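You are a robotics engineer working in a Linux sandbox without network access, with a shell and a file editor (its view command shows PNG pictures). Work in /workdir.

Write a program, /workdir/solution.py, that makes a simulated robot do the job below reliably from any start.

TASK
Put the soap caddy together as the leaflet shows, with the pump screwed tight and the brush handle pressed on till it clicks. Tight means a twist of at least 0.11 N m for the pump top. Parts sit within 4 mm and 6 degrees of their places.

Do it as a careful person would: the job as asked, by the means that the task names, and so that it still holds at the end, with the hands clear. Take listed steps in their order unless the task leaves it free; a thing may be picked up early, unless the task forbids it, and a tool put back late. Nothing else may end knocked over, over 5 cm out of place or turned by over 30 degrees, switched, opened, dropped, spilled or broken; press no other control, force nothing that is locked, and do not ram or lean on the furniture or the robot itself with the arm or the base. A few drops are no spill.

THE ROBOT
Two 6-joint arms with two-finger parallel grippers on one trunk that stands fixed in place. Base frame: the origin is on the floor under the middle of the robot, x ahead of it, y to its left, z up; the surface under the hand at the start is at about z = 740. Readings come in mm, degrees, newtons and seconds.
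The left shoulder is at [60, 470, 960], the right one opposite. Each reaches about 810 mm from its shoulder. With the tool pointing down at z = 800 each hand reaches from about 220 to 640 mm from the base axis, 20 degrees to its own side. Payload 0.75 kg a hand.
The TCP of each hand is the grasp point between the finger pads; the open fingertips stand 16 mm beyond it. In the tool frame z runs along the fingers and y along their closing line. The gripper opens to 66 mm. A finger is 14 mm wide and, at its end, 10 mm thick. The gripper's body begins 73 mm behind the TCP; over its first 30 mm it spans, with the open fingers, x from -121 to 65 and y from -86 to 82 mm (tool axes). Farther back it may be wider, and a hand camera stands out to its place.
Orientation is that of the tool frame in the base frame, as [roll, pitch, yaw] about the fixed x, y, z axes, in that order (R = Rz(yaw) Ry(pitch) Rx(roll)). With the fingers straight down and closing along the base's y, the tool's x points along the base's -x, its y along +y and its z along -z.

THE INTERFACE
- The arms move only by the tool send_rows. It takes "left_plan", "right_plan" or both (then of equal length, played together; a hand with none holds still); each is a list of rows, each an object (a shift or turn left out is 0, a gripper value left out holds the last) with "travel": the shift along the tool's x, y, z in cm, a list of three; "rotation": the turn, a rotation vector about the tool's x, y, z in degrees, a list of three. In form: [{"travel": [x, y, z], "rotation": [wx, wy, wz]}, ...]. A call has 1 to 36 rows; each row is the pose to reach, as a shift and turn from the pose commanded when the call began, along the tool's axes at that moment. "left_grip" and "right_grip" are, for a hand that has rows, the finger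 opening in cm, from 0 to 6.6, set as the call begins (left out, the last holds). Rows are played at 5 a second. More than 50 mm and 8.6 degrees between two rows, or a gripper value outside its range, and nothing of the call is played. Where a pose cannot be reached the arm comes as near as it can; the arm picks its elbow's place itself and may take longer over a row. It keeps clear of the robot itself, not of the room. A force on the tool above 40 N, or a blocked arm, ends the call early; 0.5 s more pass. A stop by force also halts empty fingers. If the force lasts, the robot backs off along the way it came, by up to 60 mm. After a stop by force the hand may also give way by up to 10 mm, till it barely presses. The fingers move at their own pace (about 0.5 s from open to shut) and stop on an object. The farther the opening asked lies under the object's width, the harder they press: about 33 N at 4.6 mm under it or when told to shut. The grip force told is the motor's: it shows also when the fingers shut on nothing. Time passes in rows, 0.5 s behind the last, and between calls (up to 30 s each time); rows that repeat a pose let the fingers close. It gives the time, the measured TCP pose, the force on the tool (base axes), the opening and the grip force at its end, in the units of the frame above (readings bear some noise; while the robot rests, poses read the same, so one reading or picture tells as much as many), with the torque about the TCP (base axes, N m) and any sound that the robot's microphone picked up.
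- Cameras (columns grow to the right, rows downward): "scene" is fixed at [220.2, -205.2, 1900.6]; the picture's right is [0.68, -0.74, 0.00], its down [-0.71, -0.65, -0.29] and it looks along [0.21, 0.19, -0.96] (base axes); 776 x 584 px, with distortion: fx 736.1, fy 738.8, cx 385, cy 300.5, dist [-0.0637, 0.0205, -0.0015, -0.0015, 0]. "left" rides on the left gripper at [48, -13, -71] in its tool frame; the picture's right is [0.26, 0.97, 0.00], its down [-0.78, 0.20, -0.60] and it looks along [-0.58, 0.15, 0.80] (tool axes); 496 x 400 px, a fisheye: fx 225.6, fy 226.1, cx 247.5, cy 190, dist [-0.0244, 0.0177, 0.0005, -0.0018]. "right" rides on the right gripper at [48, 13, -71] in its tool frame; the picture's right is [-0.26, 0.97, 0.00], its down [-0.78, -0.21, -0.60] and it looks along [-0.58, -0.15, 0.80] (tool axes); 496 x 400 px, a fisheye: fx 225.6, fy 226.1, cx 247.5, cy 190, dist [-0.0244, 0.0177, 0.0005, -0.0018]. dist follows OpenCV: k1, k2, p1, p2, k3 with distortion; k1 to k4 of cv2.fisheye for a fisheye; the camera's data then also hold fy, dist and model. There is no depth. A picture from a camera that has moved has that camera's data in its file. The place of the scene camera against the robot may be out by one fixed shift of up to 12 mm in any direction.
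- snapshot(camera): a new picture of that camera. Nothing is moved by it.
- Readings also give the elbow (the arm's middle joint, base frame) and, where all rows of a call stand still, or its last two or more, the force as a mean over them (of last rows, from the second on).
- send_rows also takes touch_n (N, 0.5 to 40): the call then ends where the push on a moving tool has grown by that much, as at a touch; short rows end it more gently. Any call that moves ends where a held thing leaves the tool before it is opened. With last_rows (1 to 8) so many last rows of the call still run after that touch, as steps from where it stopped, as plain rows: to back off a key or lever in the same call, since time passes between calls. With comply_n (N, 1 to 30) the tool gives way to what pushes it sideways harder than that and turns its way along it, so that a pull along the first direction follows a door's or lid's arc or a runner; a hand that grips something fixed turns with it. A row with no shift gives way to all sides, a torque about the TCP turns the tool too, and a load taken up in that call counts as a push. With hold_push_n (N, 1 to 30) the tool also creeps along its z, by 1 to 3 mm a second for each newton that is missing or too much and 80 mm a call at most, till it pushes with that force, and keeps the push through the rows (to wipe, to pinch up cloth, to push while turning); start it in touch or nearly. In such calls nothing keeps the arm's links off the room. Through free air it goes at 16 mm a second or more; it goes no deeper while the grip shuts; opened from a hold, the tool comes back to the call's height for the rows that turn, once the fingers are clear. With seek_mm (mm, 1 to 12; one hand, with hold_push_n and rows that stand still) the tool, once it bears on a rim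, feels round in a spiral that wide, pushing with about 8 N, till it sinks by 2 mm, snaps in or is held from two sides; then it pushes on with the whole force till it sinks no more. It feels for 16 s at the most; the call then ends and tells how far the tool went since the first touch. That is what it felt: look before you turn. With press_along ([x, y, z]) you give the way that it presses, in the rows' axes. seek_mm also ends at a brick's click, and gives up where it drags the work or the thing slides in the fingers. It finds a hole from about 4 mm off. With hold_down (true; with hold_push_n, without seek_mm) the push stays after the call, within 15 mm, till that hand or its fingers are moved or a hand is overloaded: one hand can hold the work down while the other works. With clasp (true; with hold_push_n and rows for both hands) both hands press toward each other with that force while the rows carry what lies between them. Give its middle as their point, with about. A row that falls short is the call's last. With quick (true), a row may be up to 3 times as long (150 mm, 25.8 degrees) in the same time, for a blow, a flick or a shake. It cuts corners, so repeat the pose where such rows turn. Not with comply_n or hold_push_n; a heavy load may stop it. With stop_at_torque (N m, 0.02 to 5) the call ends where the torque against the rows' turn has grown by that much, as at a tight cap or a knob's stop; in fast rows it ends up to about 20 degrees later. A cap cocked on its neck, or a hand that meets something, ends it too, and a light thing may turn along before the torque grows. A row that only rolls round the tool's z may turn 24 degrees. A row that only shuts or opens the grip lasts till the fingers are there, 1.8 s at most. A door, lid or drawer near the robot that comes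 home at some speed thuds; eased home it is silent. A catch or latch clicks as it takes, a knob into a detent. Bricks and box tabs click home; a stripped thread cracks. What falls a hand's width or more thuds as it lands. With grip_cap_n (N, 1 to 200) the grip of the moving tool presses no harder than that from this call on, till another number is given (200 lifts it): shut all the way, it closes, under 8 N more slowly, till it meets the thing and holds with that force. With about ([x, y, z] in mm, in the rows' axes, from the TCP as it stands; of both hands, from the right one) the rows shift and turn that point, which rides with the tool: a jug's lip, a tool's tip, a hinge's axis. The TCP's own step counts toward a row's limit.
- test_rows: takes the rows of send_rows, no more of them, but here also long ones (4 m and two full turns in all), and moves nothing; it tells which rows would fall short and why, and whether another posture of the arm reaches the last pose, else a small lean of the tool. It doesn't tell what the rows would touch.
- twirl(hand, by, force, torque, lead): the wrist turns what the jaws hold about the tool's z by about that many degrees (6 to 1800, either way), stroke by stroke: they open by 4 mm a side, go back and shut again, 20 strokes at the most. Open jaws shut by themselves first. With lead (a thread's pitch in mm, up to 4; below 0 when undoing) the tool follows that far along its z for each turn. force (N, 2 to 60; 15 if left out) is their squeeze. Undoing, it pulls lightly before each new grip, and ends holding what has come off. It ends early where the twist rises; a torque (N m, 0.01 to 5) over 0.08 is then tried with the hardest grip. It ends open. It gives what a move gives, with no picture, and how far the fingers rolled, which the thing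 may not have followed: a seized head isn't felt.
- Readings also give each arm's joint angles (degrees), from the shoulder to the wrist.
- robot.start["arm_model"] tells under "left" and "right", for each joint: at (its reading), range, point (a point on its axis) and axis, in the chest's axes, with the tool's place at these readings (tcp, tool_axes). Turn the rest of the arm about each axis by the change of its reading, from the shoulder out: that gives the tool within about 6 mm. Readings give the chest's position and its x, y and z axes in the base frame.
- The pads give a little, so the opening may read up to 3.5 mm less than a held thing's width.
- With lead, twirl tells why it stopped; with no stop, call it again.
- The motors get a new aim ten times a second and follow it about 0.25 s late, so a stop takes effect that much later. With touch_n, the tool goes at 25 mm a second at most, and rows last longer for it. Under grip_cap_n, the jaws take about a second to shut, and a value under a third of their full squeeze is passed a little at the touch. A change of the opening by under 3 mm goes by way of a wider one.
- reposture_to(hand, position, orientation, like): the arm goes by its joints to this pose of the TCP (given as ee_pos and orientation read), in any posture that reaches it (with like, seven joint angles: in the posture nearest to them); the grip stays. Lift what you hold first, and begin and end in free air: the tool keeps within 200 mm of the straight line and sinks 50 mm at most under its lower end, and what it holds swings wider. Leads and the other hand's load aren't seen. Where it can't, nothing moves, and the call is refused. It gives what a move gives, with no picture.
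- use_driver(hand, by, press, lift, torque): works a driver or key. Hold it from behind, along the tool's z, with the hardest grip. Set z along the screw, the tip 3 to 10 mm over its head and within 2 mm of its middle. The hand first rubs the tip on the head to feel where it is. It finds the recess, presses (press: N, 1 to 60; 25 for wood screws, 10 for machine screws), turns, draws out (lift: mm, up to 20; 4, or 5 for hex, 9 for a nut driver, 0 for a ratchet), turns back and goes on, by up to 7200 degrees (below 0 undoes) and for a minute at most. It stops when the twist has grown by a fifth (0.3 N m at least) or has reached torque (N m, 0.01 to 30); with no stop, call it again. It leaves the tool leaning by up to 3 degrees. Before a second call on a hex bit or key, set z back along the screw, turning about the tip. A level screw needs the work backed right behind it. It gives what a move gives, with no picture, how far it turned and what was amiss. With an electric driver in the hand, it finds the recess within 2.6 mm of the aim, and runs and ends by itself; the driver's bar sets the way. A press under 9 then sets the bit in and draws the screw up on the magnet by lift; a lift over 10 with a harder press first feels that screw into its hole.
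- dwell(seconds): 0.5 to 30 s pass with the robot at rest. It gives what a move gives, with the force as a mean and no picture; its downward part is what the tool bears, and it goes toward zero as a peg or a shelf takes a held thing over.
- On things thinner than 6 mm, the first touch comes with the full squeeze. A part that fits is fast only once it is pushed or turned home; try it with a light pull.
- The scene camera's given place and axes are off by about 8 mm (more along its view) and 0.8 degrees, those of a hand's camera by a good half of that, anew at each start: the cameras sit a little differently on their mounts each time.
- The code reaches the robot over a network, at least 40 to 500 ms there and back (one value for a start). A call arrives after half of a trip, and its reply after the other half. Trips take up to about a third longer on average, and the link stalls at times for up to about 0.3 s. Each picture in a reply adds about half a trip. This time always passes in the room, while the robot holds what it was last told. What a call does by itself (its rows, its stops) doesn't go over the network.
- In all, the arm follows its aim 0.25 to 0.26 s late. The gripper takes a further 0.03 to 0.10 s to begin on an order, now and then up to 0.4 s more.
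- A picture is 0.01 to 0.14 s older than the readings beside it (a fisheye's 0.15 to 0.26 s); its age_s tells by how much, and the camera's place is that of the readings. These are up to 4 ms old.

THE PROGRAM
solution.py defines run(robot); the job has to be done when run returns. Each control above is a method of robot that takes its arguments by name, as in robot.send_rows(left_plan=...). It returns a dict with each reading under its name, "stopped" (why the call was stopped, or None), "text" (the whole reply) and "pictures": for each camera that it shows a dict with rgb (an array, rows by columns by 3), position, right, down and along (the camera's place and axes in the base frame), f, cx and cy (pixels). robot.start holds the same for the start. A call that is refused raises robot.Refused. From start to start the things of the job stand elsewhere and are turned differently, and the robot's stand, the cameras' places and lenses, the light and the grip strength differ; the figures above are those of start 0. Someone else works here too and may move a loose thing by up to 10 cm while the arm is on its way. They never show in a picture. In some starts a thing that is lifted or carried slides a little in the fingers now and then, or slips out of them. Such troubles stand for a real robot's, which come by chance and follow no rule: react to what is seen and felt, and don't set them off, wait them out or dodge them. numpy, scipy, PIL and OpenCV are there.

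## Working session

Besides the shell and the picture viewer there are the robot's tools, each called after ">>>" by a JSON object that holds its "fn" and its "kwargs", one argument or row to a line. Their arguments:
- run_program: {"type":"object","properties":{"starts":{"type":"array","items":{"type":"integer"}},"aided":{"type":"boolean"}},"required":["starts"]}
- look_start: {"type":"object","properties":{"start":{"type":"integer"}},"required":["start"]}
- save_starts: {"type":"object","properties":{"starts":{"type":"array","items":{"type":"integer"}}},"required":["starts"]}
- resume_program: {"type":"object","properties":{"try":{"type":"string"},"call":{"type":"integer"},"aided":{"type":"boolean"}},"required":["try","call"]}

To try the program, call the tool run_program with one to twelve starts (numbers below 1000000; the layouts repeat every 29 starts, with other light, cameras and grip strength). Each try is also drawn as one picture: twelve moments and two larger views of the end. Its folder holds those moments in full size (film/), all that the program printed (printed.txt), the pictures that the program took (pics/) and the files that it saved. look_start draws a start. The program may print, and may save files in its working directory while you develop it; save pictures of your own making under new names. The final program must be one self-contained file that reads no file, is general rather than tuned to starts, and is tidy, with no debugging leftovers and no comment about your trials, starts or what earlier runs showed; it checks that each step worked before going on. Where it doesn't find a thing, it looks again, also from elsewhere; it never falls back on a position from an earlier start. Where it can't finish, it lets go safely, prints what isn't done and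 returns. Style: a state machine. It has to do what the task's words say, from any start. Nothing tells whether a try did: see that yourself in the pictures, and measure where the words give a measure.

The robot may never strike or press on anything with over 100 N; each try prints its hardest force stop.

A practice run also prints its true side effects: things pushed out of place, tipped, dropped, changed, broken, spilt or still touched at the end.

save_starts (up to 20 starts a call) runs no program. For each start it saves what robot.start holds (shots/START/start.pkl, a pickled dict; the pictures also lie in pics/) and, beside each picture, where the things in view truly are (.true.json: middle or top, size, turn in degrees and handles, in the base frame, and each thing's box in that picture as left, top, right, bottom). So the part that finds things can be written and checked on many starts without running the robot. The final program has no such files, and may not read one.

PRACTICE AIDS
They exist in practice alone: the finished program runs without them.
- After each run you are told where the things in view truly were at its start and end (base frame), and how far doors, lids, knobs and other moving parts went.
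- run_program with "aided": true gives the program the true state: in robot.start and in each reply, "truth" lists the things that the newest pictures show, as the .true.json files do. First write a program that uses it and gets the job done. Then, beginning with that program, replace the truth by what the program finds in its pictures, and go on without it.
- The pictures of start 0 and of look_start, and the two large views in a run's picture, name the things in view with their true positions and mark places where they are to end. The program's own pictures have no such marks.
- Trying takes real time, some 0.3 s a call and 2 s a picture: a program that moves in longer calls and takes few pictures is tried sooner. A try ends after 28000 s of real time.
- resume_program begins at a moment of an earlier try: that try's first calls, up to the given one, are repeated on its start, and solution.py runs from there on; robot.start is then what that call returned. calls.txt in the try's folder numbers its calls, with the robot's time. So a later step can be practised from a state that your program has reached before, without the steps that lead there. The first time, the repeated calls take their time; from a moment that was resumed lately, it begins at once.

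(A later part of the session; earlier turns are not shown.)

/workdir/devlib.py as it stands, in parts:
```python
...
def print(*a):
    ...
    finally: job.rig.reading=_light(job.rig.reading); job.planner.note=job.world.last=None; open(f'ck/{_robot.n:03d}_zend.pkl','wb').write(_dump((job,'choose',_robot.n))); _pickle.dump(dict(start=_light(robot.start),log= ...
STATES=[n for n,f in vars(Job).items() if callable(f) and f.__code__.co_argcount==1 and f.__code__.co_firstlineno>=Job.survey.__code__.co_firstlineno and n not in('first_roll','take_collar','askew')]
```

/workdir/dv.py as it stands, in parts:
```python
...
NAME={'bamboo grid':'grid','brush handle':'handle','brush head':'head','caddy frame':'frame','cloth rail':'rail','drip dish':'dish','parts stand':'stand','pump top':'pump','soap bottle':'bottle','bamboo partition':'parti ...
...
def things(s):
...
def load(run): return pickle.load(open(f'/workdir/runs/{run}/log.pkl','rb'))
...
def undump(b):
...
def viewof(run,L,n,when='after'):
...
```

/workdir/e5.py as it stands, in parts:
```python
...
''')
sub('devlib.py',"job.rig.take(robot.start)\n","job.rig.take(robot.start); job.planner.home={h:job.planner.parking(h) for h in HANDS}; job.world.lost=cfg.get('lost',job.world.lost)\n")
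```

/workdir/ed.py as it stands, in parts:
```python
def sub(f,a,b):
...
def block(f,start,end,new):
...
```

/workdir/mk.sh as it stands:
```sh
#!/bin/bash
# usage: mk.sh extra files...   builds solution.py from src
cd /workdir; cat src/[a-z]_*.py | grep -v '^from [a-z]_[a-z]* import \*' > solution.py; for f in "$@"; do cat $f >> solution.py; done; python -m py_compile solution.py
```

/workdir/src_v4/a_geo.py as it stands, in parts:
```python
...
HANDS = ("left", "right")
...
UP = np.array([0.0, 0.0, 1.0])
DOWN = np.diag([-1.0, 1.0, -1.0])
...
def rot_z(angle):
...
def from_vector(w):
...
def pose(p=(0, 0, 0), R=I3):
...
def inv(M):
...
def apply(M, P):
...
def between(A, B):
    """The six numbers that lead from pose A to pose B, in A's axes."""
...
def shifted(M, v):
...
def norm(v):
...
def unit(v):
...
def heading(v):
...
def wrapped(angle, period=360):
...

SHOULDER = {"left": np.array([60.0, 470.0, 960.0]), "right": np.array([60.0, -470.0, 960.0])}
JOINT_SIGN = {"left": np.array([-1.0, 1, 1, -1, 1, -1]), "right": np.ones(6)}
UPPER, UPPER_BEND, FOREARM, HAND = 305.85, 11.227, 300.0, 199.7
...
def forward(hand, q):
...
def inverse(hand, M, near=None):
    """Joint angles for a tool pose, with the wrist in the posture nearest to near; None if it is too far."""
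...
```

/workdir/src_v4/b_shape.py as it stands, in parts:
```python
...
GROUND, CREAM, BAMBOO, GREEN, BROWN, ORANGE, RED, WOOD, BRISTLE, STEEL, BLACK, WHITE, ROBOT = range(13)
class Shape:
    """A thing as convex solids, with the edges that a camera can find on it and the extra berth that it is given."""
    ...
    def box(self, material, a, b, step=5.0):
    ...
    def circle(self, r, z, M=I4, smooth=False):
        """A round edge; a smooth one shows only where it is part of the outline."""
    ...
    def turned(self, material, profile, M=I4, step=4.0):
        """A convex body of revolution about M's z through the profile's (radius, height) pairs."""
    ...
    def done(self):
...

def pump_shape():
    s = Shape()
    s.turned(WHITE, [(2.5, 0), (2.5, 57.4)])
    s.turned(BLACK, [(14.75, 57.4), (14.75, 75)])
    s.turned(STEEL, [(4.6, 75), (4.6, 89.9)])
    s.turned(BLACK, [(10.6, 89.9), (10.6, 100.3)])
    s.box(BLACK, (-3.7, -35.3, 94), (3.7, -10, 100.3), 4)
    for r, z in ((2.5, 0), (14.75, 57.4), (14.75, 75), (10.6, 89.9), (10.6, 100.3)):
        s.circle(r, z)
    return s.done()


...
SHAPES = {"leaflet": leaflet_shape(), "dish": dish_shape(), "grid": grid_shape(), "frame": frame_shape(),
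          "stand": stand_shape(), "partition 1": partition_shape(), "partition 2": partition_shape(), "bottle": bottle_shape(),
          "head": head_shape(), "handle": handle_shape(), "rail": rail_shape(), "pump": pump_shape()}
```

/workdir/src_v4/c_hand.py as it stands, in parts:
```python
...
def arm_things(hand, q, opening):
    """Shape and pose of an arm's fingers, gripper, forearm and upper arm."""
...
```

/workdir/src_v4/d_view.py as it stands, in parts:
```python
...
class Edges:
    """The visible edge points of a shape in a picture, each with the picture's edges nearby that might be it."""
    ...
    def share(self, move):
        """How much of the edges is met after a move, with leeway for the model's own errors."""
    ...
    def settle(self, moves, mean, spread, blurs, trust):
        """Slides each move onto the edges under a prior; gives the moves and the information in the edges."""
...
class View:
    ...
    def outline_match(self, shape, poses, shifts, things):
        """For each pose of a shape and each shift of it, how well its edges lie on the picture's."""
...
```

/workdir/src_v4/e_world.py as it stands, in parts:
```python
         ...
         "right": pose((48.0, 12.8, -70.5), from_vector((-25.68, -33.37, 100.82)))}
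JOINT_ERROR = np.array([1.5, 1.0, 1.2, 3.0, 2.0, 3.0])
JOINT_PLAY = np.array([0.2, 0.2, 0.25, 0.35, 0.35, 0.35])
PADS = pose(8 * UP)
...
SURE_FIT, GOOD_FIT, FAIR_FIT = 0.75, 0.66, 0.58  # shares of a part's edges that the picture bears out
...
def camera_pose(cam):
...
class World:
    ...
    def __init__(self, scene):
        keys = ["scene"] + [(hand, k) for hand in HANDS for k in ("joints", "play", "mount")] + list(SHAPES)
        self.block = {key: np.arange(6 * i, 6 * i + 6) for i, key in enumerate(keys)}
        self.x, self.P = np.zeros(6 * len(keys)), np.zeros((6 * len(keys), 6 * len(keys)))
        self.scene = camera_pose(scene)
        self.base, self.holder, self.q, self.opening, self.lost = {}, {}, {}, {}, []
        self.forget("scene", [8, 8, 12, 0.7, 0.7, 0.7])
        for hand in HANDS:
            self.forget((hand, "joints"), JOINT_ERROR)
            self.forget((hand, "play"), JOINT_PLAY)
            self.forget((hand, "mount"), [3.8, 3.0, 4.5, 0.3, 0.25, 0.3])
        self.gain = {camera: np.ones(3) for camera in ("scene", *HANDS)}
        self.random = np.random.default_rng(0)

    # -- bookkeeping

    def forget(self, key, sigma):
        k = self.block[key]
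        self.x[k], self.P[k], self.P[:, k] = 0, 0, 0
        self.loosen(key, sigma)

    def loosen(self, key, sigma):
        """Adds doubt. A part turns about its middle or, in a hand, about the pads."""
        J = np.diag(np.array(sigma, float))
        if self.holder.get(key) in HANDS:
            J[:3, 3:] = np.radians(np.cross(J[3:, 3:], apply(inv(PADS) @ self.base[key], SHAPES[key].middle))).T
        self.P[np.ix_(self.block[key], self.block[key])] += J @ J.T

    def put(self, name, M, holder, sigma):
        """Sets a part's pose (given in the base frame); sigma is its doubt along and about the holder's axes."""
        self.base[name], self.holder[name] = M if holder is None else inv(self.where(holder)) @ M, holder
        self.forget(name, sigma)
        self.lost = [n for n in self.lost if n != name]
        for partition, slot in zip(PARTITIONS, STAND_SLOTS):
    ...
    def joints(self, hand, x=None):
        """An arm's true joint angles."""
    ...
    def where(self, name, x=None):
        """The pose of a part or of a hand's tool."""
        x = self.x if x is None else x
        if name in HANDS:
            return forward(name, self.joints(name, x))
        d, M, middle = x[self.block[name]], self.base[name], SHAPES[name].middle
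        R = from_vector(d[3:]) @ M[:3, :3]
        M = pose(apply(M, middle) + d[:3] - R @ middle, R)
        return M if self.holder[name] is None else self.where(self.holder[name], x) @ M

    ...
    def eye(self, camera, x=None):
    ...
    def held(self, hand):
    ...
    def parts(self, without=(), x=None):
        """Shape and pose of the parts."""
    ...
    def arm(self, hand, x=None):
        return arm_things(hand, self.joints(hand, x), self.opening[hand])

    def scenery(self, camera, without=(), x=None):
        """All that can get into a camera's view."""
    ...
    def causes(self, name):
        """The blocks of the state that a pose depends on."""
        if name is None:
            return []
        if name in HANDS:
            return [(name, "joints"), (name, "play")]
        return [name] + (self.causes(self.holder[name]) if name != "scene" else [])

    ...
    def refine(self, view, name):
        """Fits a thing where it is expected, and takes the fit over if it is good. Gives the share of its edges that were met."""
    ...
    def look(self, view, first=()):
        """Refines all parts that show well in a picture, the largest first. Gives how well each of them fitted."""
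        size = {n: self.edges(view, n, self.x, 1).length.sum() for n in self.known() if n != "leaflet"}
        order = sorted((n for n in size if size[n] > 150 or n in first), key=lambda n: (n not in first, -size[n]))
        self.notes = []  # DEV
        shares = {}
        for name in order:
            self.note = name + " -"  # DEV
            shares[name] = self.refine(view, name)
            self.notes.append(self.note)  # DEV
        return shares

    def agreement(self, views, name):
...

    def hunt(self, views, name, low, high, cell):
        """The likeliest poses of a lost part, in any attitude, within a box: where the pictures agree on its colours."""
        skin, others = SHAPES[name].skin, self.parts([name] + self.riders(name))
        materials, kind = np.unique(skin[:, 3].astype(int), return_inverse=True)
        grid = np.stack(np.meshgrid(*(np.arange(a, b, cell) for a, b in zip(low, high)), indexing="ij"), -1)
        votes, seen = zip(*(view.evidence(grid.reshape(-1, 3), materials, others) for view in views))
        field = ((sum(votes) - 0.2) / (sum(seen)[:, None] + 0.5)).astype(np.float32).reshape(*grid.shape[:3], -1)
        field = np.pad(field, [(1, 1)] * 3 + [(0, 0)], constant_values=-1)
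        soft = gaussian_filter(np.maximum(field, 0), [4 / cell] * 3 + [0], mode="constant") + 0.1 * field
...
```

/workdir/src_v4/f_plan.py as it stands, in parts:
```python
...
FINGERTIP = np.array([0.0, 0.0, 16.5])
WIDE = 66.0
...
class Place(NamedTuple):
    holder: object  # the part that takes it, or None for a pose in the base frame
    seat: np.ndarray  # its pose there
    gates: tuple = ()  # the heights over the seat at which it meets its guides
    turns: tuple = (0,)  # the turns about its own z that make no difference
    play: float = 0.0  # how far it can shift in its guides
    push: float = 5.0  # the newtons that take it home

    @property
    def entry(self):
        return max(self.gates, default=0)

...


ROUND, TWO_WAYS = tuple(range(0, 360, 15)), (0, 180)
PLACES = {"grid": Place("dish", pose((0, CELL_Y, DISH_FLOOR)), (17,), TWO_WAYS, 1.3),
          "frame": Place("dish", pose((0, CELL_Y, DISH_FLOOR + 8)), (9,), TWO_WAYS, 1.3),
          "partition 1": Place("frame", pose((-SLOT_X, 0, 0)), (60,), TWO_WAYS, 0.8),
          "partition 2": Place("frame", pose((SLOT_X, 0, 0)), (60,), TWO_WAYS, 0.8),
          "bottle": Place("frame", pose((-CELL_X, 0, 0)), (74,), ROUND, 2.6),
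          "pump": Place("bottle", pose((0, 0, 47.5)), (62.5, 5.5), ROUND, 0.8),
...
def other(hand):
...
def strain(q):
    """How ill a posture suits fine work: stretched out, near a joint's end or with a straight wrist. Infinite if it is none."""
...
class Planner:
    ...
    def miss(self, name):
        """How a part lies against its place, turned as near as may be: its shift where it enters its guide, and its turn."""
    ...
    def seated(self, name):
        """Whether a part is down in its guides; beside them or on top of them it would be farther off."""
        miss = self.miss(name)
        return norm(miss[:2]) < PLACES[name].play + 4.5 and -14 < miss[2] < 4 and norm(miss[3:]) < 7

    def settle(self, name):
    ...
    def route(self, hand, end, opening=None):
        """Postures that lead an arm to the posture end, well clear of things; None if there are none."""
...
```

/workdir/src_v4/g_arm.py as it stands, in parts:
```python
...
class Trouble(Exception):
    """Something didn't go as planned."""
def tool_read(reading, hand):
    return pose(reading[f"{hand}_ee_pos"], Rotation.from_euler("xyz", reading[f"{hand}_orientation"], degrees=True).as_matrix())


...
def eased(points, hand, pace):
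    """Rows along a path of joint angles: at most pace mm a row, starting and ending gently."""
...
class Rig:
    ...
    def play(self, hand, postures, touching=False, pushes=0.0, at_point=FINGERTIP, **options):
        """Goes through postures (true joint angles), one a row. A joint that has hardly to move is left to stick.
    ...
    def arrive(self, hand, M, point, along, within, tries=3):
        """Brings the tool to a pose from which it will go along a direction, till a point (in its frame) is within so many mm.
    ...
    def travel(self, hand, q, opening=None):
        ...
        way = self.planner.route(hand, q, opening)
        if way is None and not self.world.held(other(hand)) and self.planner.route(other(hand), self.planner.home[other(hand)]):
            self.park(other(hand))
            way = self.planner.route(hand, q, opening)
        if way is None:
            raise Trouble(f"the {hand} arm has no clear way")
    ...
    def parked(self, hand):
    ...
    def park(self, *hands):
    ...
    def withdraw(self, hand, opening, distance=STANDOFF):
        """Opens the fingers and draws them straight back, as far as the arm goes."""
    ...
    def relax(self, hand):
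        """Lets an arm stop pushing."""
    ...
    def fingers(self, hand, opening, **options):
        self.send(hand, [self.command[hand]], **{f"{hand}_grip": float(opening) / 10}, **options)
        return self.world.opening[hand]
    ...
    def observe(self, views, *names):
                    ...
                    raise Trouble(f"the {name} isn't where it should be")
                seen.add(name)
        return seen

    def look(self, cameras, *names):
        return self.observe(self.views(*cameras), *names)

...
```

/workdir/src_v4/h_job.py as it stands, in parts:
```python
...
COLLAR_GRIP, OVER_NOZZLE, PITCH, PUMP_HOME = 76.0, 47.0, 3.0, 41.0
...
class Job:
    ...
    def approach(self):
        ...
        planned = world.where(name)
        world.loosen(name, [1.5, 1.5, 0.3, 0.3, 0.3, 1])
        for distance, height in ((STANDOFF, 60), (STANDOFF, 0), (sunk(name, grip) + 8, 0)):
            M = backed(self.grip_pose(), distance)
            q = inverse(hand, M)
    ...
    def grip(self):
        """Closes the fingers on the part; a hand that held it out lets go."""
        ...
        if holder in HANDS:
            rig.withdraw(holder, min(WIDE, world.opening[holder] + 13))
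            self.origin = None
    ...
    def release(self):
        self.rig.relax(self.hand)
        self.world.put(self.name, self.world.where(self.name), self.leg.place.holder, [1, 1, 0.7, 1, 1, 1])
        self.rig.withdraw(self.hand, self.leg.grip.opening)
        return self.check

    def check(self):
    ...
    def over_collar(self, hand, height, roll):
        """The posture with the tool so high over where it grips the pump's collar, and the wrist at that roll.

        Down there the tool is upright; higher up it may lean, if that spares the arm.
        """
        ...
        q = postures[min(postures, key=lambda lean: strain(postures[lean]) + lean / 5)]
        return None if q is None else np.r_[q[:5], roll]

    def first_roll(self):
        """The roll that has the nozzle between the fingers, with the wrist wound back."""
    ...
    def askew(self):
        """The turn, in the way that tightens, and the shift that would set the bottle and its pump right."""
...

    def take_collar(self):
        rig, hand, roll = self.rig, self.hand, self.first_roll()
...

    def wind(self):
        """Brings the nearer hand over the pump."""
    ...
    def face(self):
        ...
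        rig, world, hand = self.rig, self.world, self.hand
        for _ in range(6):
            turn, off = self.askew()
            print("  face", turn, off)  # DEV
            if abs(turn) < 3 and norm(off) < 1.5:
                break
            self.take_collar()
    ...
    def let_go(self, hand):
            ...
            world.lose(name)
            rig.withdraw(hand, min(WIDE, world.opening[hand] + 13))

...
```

```bash
cd /workdir; export OMP_NUM_THREADS=1 OPENBLAS_NUM_THREADS=1; cat > t.py <<'E'
from dv import *
N=Shape(); N.box(BLACK,(-3.7,-35.3,94),(3.7,-10,100.3),3); N=N.done()
B=Shape(); B.turned(BLACK, [(14.75, 57.4), (14.75, 75)]); B.turned(BLACK, [(10.6, 89.9), (10.6, 100.3)]); B=B.done()
A=np.arange(0,360,3)
for R in sys.argv[1:]:
  L=load(R)['log']
  for e in L:
    if 'after' in e and 'pump' in e['first']:
        T={NAME.get(t['name']):t for t in e['r'].get('truth',[]) if 'centre' in t}
        w=undump(e['after'])
        if w.holder['pump']!='bottle' or 'pump' not in T: continue
        w,v=viewof(R,L,e['n']); v.eye=w.eye(v.camera); M=w.where('pump'); y=heading(M[:3,0]); t=time.time()
        poses=[M@pose(R=rot_z(a)) for a in A]
        s=v.outline_match(N,poses,np.zeros((1,3)),w.parts(['pump'])+[(B,M)])[:,0]; t1=time.time()-t
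        k=s.argmax(); far=np.abs(wrapped(A-A[k]))>15
        back=inv(v.eye); th=[(sh,back@X) for sh,X in w.scenery(v.camera,['pump'])+[(B,M)]]
        def sh(a):
            P=back@M@pose(R=rot_z(a)); E=Edges(v,N,P,th+[(N,P)],3)
            return (E.share(np.zeros(6)),E.telling.sum()) if E.count else (0,0)
        tr=wrapped(T['pump']['yaw']-y)
        print(R[9:],e['n'],v.camera[0],f"est off {tr:5.0f} best off {wrapped(tr-A[k]):5.0f} score {s[k]:.1f} next {s[far].max():.1f} here {s[0]:.1f} | share here %.2f/%.0f best %.2f/%.0f"%(*sh(0),*sh(A[k])),f'{t1:.1f}s')
E
python t.py 037_start79 > /tmp/a.txt & python t.py 037_start86 037_start123 > /tmp/b.txt; wait; cat /tmp/a.txt /tmp/b.txt
```

```text
79 258 r est off     2 best off     2 score 4.8 next 3.3 here 4.8 | share here 0.87/89 best 0.87/89 0.2s
79 259 l est off     1 best off    -2 score 3.2 next 2.1 here 3.1 | share here 0.70/75 best 0.80/81 0.1s
79 262 r est off    -1 best off    -1 score 5.2 next 3.4 here 5.2 | share here 0.97/156 best 0.97/156 0.1s
79 271 r est off     0 best off     0 score 8.3 next 3.9 here 8.3 | share here 0.91/191 best 0.91/191 0.1s
79 281 r est off   118 best off    10 score 3.3 next 2.9 here 0.4 | share here 0.17/118 best 0.56/164 0.1s
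79 291 r est off    19 best off    -2 score 7.1 next 2.8 here 2.8 | share here 0.41/178 best 0.94/241 0.2s
79 301 r est off    48 best off   147 score 4.1 next 3.7 here -0.4 | share here 0.14/108 best 0.51/136 0.1s
79 311 r est off     3 best off     0 score 4.6 next 1.9 here 3.3 | share here 0.66/122 best 0.82/124 0.2s
79 320 r est off    57 best off    -0 score 5.5 next 3.3 here 0.5 | share here 0.38/185 best 0.99/217 0.1s
79 330 r est off    67 best off     4 score 3.7 next 2.4 here -1.3 | share here 0.38/117 best 0.80/137 0.1s
79 340 r est off    -0 best off    -3 score 9.5 next 2.5 here 4.7 | share here 0.84/222 best 0.96/224 0.1s
79 350 r est off    59 best off   149 score 4.6 next 3.2 here -0.2 | share here 0.02/112 best 0.39/138 0.1s
79 359 r est off    -2 best off    -2 score 5.7 next 2.4 here 5.7 | share here 0.99/127 best 0.99/127 0.1s
79 369 r est off    95 best off    -4 score 3.8 next 2.8 here -1.1 | share here 0.28/145 best 0.63/127 0.1s
79 380 r est off     0 best off     0 score 4.6 next 2.3 here 4.6 | share here 0.73/127 best 0.73/127 0.1s
79 390 r est off    69 best off    -3 score 5.8 next 2.8 here -1.2 | share here 0.38/127 best 0.98/146 0.1s
79 399 r est off     1 best off     1 score 7.3 next 3.3 here 7.3 | share here 0.91/160 best 0.91/160 0.1s
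79 409 r est off    24 best off     0 score 6.4 next 3.7 here 0.6 | share here 0.15/123 best 0.99/128 0.2s
79 416 r est off     1 best off     1 score 7.4 next 1.7 here 7.4 | share here 0.77/188 best 0.77/188 0.1s
79 426 r est off   129 best off     6 score 4.0 next 3.0 here -0.4 | share here 0.19/116 best 0.62/143 0.1s
79 433 r est off     2 best off     2 score 6.7 next 2.6 here 6.7 | share here 0.81/143 best 0.81/143 0.1s
79 443 r est off    42 best off     0 score 4.6 next 2.9 here 2.9 | share here 0.66/141 best 0.98/138 0.1s
79 450 r est off    41 best off     2 score 4.7 next 2.4 here 2.4 | share here 0.58/143 best 0.95/140 0.1s
79 457 r est off    38 best off     2 score 4.1 next 3.2 here 2.3 | share here 0.53/140 best 0.97/133 0.1s
79 464 r est off    39 best off     3 score 4.1 next 3.4 here 3.3 | share here 0.70/142 best 0.92/134 0.1s
79 471 r est off    33 best off     0 score 4.0 next 2.7 here 2.5 | share here 0.52/126 best 0.91/134 0.1s
79 603 r est off    34 best off    -2 score 4.4 next 3.7 here 3.4 | share here 0.42/162 best 0.95/90 0.2s
79 604 l est off    34 best off    -2 score 5.6 next 2.7 here 1.1 | share here 0.50/151 best 0.97/113 0.2s
86 301 r est off   177 best off     0 score 5.3 next 3.2 here 1.1 | share here 0.83/70 best 0.71/97 0.2s
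86 302 l est off   177 best off     3 score 5.0 next 2.9 here 1.3 | share here 0.14/115 best 0.89/117 0.1s
86 305 l est off    -1 best off    -1 score 4.5 next 4.5 here 4.5 | share here 0.91/133 best 0.91/133 0.2s
86 314 l est off    -0 best off    -0 score 5.3 next 3.6 here 5.3 | share here 1.00/112 best 1.00/112 0.2s
86 323 l est off     0 best off     0 score 5.8 next 3.3 here 5.8 | share here 0.95/126 best 0.95/126 0.1s
86 332 l est off     0 best off     0 score 5.4 next 3.3 here 5.4 | share here 1.00/115 best 1.00/115 0.1s
86 341 l est off     1 best off     1 score 6.4 next 3.2 here 6.4 | share here 0.94/129 best 0.94/129 0.1s
86 350 l est off    -0 best off    -0 score 5.3 next 3.2 here 5.3 | share here 0.99/112 best 0.99/112 0.1s
86 359 l est off     1 best off     1 score 6.6 next 3.2 here 6.6 | share here 0.95/132 best 0.95/132 0.1s
86 368 l est off     1 best off     1 score 5.2 next 3.3 here 5.2 | share here 0.98/113 best 0.98/113 0.1s
86 378 l est off     0 best off    -3 score 6.0 next 3.4 here 6.0 | share here 0.92/128 best 0.82/135 0.1s
86 385 l est off     0 best off     0 score 4.8 next 3.4 here 4.8 | share here 1.00/136 best 1.00/136 0.1s
86 392 l est off     2 best off     2 score 6.0 next 2.8 here 6.0 | share here 0.77/139 best 0.77/139 0.1s
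86 518 l est off     1 best off    -2 score 6.0 next 5.7 here 6.0 | share here 1.00/126 best 1.00/124 0.2s
86 519 r est off     2 best off     2 score 3.0 next 1.2 here 3.0 | share here 0.97/101 best 0.97/101 0.1s
123 282 r est off     2 best off     2 score 4.1 next 2.6 here 4.1 | share here 0.97/107 best 0.97/107 0.1s
123 283 l est off     2 best off     2 score 5.3 next 2.4 here 5.3 | share here 0.79/134 best 0.79/134 0.1s
123 286 l est off    -0 best off    -0 score 4.8 next 3.5 here 4.8 | share here 0.85/110 best 0.85/110 0.1s
123 295 l est off    -1 best off    -1 score 5.2 next 4.2 here 5.2 | share here 1.00/110 best 1.00/110 0.1s
123 304 l est off     2 best off     2 score 6.1 next 4.3 here 6.1 | share here 0.92/140 best 0.92/140 0.1s
123 313 l est off    -1 best off    -1 score 5.2 next 4.6 here 5.2 | share here 1.00/109 best 1.00/109 0.1s
123 322 l est off     1 best off     1 score 6.7 next 4.3 here 6.7 | share here 0.99/135 best 0.99/135 0.1s
123 331 l est off    -1 best off    -1 score 5.3 next 4.3 here 5.3 | share here 1.00/110 best 1.00/110 0.1s
123 340 l est off     2 best off     2 score 6.6 next 4.1 here 6.6 | share here 0.97/141 best 0.97/141 0.1s
123 349 l est off    -1 best off    -1 score 5.2 next 4.0 here 5.2 | share here 0.99/110 best 0.99/110 0.2s
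123 358 l est off     1 best off     1 score 6.4 next 4.3 here 6.4 | share here 1.00/136 best 1.00/136 0.1s
123 365 l est off     1 best off    -2 score 4.4 next 3.7 here 4.2 | share here 1.00/110 best 0.97/109 0.2s
123 372 l est off     1 best off    -2 score 5.1 next 2.1 here 4.9 | share here 0.85/118 best 0.76/133 0.2s
123 485 l est off    -0 best off    -3 score 6.4 next 3.3 here 6.4 | share here 0.95/160 best 0.93/158 0.2s
123 486 r est off    -0 best off    -0 score 5.7 next 3.4 here 5.7 | share here 1.00/128 best 1.00/128 0.1s
```

```bash
cd /workdir; export OMP_NUM_THREADS=1 OPENBLAS_NUM_THREADS=1; sed -n '262,270p' src/b_shape.py; cat > e7.py <<'E'
from ed import *
# shoulders
sub('a_geo','''SHOULDER = {"left": np.array([60.0, 470.0, 960.0]), "right": np.array([60.0, -470.0, 960.0])}
''','''SHOULDER_READ = {"left": np.array([60.0, 470.0, 960.0]), "right": np.array([60.0, -470.0, 960.0])}  # as the readings have them
SHOULDER = dict(SHOULDER_READ)  # where they truly are, as far as is known; the World keeps this up to date
''')
sub('e_world','''JOINT_ERROR = np.array([1.5, 1.0, 1.2, 3.0, 2.0, 3.0])
''','''# Independent causes of error in an arm's six joints and in its shoulder's place. The wrist is off by some degrees,
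# but the fingertips only by some millimetres.
ARM_ERRORS = np.r_[[[-1.05, 0, 0, 3.7, 0, 0, 0, -3.7, 0], [0, 0, 0, 0, 2.2, 0, 7.1, 0, 0]], np.diag([0.3, 0.4, 0.45, 0.5, 0.5, 2.8, 2, 2, 2])]
''')
block('e_world','''        keys = ["scene"] + [(hand, k)''','''        self.scene = camera_pose(scene)''','''        keys = ["scene"] + [(hand, k) for hand in HANDS for k in ("joints", "shoulder", "play", "mount")] + list(SHAPES)
        ends = np.cumsum([3 if key[-1] == "shoulder" else 6 for key in keys])
        self.block = dict(zip(keys, np.split(np.arange(ends[-1]), ends[:-1])))
        self.x, self.P = np.zeros(ends[-1]), np.zeros((ends[-1], ends[-1]))
''')
sub('e_world','''            self.forget((hand, "joints"), JOINT_ERROR)
''','''            k = np.r_[self.block[hand, "joints"], self.block[hand, "shoulder"]]
            self.P[np.ix_(k, k)] = ARM_ERRORS.T @ ARM_ERRORS
''')
sub('e_world','''    # -- bookkeeping

''','''    # -- bookkeeping

    @property
    def x(self):
        return self._x

    @x.setter
    def x(self, x):
        self._x = x
        SHOULDER.update({hand: SHOULDER_READ[hand] + x[self.block[hand, "shoulder"]] for hand in HANDS})

''')
sub('e_world','''            return forward(name, self.joints(name, x))
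''','''            return shifted(forward(name, self.joints(name, x)), (x - self.x)[self.block[name, "shoulder"]])
''')
sub('e_world','''        return arm_things(hand, self.joints(hand, x), self.opening[hand])
''','''        things = arm_things(hand, self.joints(hand, x), self.opening[hand])
        return [(shape, shifted(M, (self.where(hand, x) - things[0][1])[:3, 3])) for shape, M in things]
''')
sub('e_world','''[(name, "joints"), (name, "play")]''','''[(name, "joints"), (name, "shoulder"), (name, "play")]''')
sub('g_arm','''    return pose(reading[f"{hand}_ee_pos"], Rotation.from_euler("xyz", reading[f"{hand}_orientation"], degrees=True).as_matrix())
''','''    R = Rotation.from_euler("xyz", reading[f"{hand}_orientation"], degrees=True).as_matrix()
    return pose(reading[f"{hand}_ee_pos"] + SHOULDER[hand] - SHOULDER_READ[hand], R)
''')
# nozzle
sub('b_shape','''def pump_shape():
    s = Shape()
    s.turned(WHITE''','''def nozzle_shape(s):
    s.box(BLACK, (-3.7, -35.3, 94), (3.7, -10, 100.3), 4)
    return s.done()


def pump_body():
    s = Shape()
    s.turned(WHITE''')
sub('b_shape','''    s.box(BLACK, (-3.7, -35.3, 94), (3.7, -10, 100.3), 4)
    for r, z in ((2.5, 0), (14.75, 57.4), (14.75, 75), (10.6, 89.9), (10.6, 100.3)):
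        s.circle(r, z)
    return s.done()
''','''    for r, z in ((2.5, 0), (14.75, 57.4), (14.75, 75), (10.6, 89.9), (10.6, 100.3)):
        s.circle(r, z)
    return s
''')
sub('b_shape','def nozzle_shape(s):','def with_nozzle(s):')
sub('b_shape','pump_shape()','with_nozzle(pump_body())')
open('/workdir/src/b_shape.py','a').write('NOZZLE, PUMP_BODY = with_nozzle(Shape()), pump_body().done()\n')
sub('e_world','''    def hunt(self, views''','''    def aim_nozzle(self, views):
        """Turns the pump about its axis if the pictures show its nozzle better there; its round body says nothing about that."""
        M = self.where("pump")
        others, poses = self.parts(["pump"]) + [(PUMP_BODY, M)], [M @ pose(R=rot_z(a)) for a in range(0, 360, 3)]
        best = poses[sum(view.outline_match(NOZZLE, poses, np.zeros((1, 3)), others) for view in views).argmax()]

        def share(view, N):
            back = inv(view.eye)
            edges = Edges(view, NOZZLE, back @ N, [(shape, back @ T) for shape, T in others + view.arms + [(NOZZLE, N)]], 3)
            return edges.share(np.zeros(6)) if edges.count > 8 else 0.5

        now, then = (np.mean([share(view, N) for view in views]) for N in (M, best))
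        print("   nozzle", round(between(M, best)[5]), round(now, 2), round(then, 2))  # DEV
        if abs(between(M, best)[5]) > 5 and then > max(now + 0.15, GOOD_FIT):
            self.put("pump", best, "bottle", [0.5, 0.5, 0.7, 0.7, 0.7, 3])
            for view in views:
                self.refine(view, "pump")

    def hunt(self, views''')
sub('e_world','''        looks_placeholder''' if False else '''            shares[name] = self.refine(view, name)
            self.notes.append(self.note)  # DEV
''','''            shares[name] = self.refine(view, name)
            self.notes.append(self.note)  # DEV
        view.eye = self.eye(view.camera)
''')
sub('g_arm','''                seen.add(name)
        return seen
''','''                seen.add(name)
        if "pump" in names and world.holder["pump"] == "bottle":
            world.aim_nozzle(views)
        return seen
''')
# seats
sub('f_plan','''    push: float = 5.0  # the newtons that take it home
''','''    push: float = 5.0  # the newtons that take it home
    drop: float = 4.0  # from how high it falls home when let go
''')
sub('f_plan','(17,), TWO_WAYS, 1.3)','(17,), TWO_WAYS, 1.3, drop=10)')
sub('f_plan','''        miss = self.miss(name)
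        return norm(miss[:2]) < PLACES[name].play + 4.5 and -14 < miss[2] < 4 and norm(miss[3:]) < 7
''','''        place, miss, corners = PLACES[name], self.miss(name), SHAPES[name].corners
        tipped = (corners @ from_vector(miss[3:])[2] - corners[:, 2]).max()
        return norm(miss[:2]) < place.play + 4.5 and -14 < miss[2] < place.drop - max(0, tipped - 2.5) and norm(miss[3:]) < 7
''')
sub('h_job','''        self.world.put(self.name, self.world.where(self.name), self.leg.place.holder, [1, 1, 0.7, 1, 1, 1])
''','''        self.world.put(self.name, self.world.where(self.name), self.leg.place.holder, [1, 1, 0.7, 1, 1, 1])
        if self.name == "grid" and self.planner.seated("grid"):
            self.planner.settle("grid")
''')
# fingers, making room
sub('g_arm','float(opening) / 10}','float(min(opening, WIDE)) / 10}')
sub('g_arm','rig_placeholder' if False else '''        if way is None and not self.world.held(other(hand)) and self.planner.route(other(hand), self.planner.home[other(hand)]):
            self.park(other(hand))
            way = self.planner.route(hand, q, opening)
''','''        if way is None and not self.world.held(other(hand)) and not self.parked(other(hand)):
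            for arm in (other(hand), hand, other(hand)):
                home = None if self.parked(other(hand)) else self.planner.route(arm, self.planner.home[arm])
                if home:
                    self.play(arm, eased([self.world.joints(arm), *home], arm, 30))
            way = self.planner.route(hand, q, opening)
''')
sub('h_job','''        world.loosen(name, [1.5, 1.5, 0.3, 0.3, 0.3, 1])
''','''        world.loosen(name, [1.5, 1.5, 0.3, 0.3, 0.3, 1])
        rig.park(other(hand))
''')
sub('h_job','rig.withdraw(holder, min(WIDE, world.opening[holder] + 13))','rig.withdraw(holder, world.opening[holder] + 13)')
sub('h_job','rig.withdraw(hand, min(WIDE, world.opening[hand] + 13))','rig.withdraw(hand, world.opening[hand] + 13)')
# collar
block('h_job','''        Down there the tool is upright;''','''        return None if q is None else np.r_[q[:5], roll]''','''        The tool leans if that spares the arm: freely high up, and down there only if it has to.
        """
        tips = apply(self.world.where("pump"), (COLLAR_GRIP + height) * UP - FINGERTIP)
        axis = unit(np.cross(tips - SHOULDER[hand], UP))
        postures = {lean: inverse(hand, pose(tips, from_vector(lean * axis) @ DOWN) @ pose(-FINGERTIP)) for lean in np.arange(5 + height / 6)}
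        q = postures[min(postures, key=lambda lean: (strain(postures[lean]) + lean * (0.2 if height else 2), -lean))]
''')
block('h_job','''    def take_collar(self):''','''    def wind(self):''','''    def along_pump(self, heights, roll, pace, **options):
        """Takes the tool through those heights over the collar."""
        way = [self.over_collar(self.hand, height, roll) for height in heights]
        if any(q is None for q in way):
            raise Trouble(f"the {self.hand} arm doesn't reach the pump")
        self.rig.play(self.hand, eased([self.world.joints(self.hand)] + way, self.hand, pace), **options)
        M = forward(self.hand, way[-1])
        if abs(self.world.where(self.hand)[2, 3] - M[2, 3]) > 9:
            raise Trouble(f"the {self.hand} hand catches on the pump")
        return M

    def take_collar(self):
        rig, hand = self.rig, self.hand
        M = self.along_pump((OVER_NOZZLE, OVER_NOZZLE / 2, 0), self.first_roll(), 34, **{f"{hand}_grip": self.leg.grip.opening / 10})
        rig.arrive(hand, M, np.zeros(3), -UP, 2.0)
        if abs(rig.fingers(hand, 0) - self.leg.grip.width) > 4:
            raise Trouble("the fingers missed the pump's collar")

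    def leave_collar(self, turned, sunk):
        rig, world, hand = self.rig, self.world, self.hand
        pump = inv(world.where("bottle")) @ world.where("pump")
        on_thread = pose((pump[2, 3] - sunk) * UP, rot_z(heading(pump[:3, 0]) - turned))
        world.put("pump", world.where("bottle") @ on_thread, "bottle", [0.3, 0.3, 1.5, 0.5, 0.5, 6])
        world.loosen("bottle", [1.3, 1.3, 0.1, 0.1, 0.1, 0.1])
        rig.relax(hand)
        rig.fingers(hand, self.leg.grip.opening)
        self.along_pump((OVER_NOZZLE / 2, OVER_NOZZLE), world.joints(hand)[5], 12)
        rig.look([hand], "pump")

''')
sub('h_job','''        for _ in range(6):
            turn, off = self.askew()
            print("  face", turn, off)  # DEV
            if abs(turn) < 3 and norm(off) < 1.5:
''','''        for tries in range(6):
            turn, off = self.askew()
            print("  face", turn, off)  # DEV
            if abs(turn) < 3 and norm(off) < 1.4 + 0.4 * tries:
''')
sub('devlib.py',"n not in('first_roll','take_collar','askew')","n not in('first_roll','take_collar','askew')")
E
python e7.py; ./mk.sh devlib.py; grep -n "def \|SHAPES = " src/b_shape.py | tail -8; tail -5 src/b_shape.py
```

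```text
            s.solid(material, [(x, 0.491 * up - proud, 2.5 + 0.871 * up) for x, up in outline for proud in (0, 1)])
    return s.done()


SHAPES = {"leaflet": leaflet_shape(), "dish": dish_shape(), "grid": grid_shape(), "frame": frame_shape(),
          "stand": stand_shape(), "partition 1": partition_shape(), "partition 2": partition_shape(), "bottle": bottle_shape(),
          "head": head_shape(), "handle": handle_shape(), "rail": rail_shape(), "pump": pump_shape()}
194:def bottle_shape():
204:def head_shape():
214:def handle_shape():
224:def rail_shape():
238:def with_nozzle(s):
243:def pump_body():
254:def leaflet_shape():
270:SHAPES = {"leaflet": leaflet_shape(), "dish": dish_shape(), "grid": grid_shape(), "frame": frame_shape(),

SHAPES = {"leaflet": leaflet_shape(), "dish": dish_shape(), "grid": grid_shape(), "frame": frame_shape(),
          "stand": stand_shape(), "partition 1": partition_shape(), "partition 2": partition_shape(), "bottle": bottle_shape(),
          "head": head_shape(), "handle": handle_shape(), "rail": rail_shape(), "pump": with_nozzle(pump_body())}
NOZZLE, PUMP_BODY = with_nozzle(Shape()), pump_body().done()
```

```bash
cd /workdir; ls; wc -l src/*.py solution.py devlib.py; cat mk.sh; ls runs | tail -20; df -h . | tail -1
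```

```text
__pycache__
ba.py
ba0.pkl
ba1.pkl
ba2.pkl
ba2.py
ba3.pkl
ba3.py
ba4.pkl
bav.py
cm.py
cpix.pkl
cpix2.pkl
cs2.py
cs3.py
cstat.pkl
cstat.py
dev.json
devlib.py
dump.py
dv.py
e1.py
e2.py
e3.py
e4.py
e5.py
e6.py
e7.py
ed.py
ent.py
exp1.py
exp2.py
exp3.py
exp4.py
explib.py
fing.pkl
fing.py
fing2.py
geo.py
jc.py
kin.py
ks.py
mdl.py
mk.sh
mont.py
mv.py
ov.py
ov2.py
p0.txt
p1.txt
parts0.py
pics
pumps.py
pumps0.pkl
pumps1.pkl
rd.py
runs
shots
show.py
solution.py
src
src_v1
src_v2
src_v3
src_v4
st.py
start0
t.py
t1.py
t10.py
t11.py
t12.py
t13.py
t2.py
t3.py
t4.py
t5.py
t6.py
t7.py
t8.py
t9.py
tc.py
tf.py
tk.py
tp.py
tp2.py
tp3.py
tr.py
ts.py
tx.py
v
vd.py
vd1.pkl
vd2.pkl
vd2.py
   178 src/a_geo.py
   273 src/b_shape.py
    48 src/c_hand.py
   241 src/d_view.py
   509 src/e_world.py
   536 src/f_plan.py
   260 src/g_arm.py
   606 src/h_job.py
  2717 solution.py
    73 devlib.py
  5441 total
#!/bin/bash
# usage: mk.sh extra files...   builds solution.py from src
cd /workdir; cat src/[a-z]_*.py | grep -v '^from [a-z]_[a-z]* import \*' > solution.py; for f in "$@"; do cat $f >> solution.py; done; python -m py_compile solution.py
032_start60
032_start62
032_start63
032_start64
032_start68
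032_start70
032_start77
032_start79
032_start86
036_start3
037_start116
037_start117
037_start123
037_start124
037_start125
037_start127
037_start129
037_start5156
037_start79
037_start86
/dev/vda        252G  5.4G   76G   7% /
```

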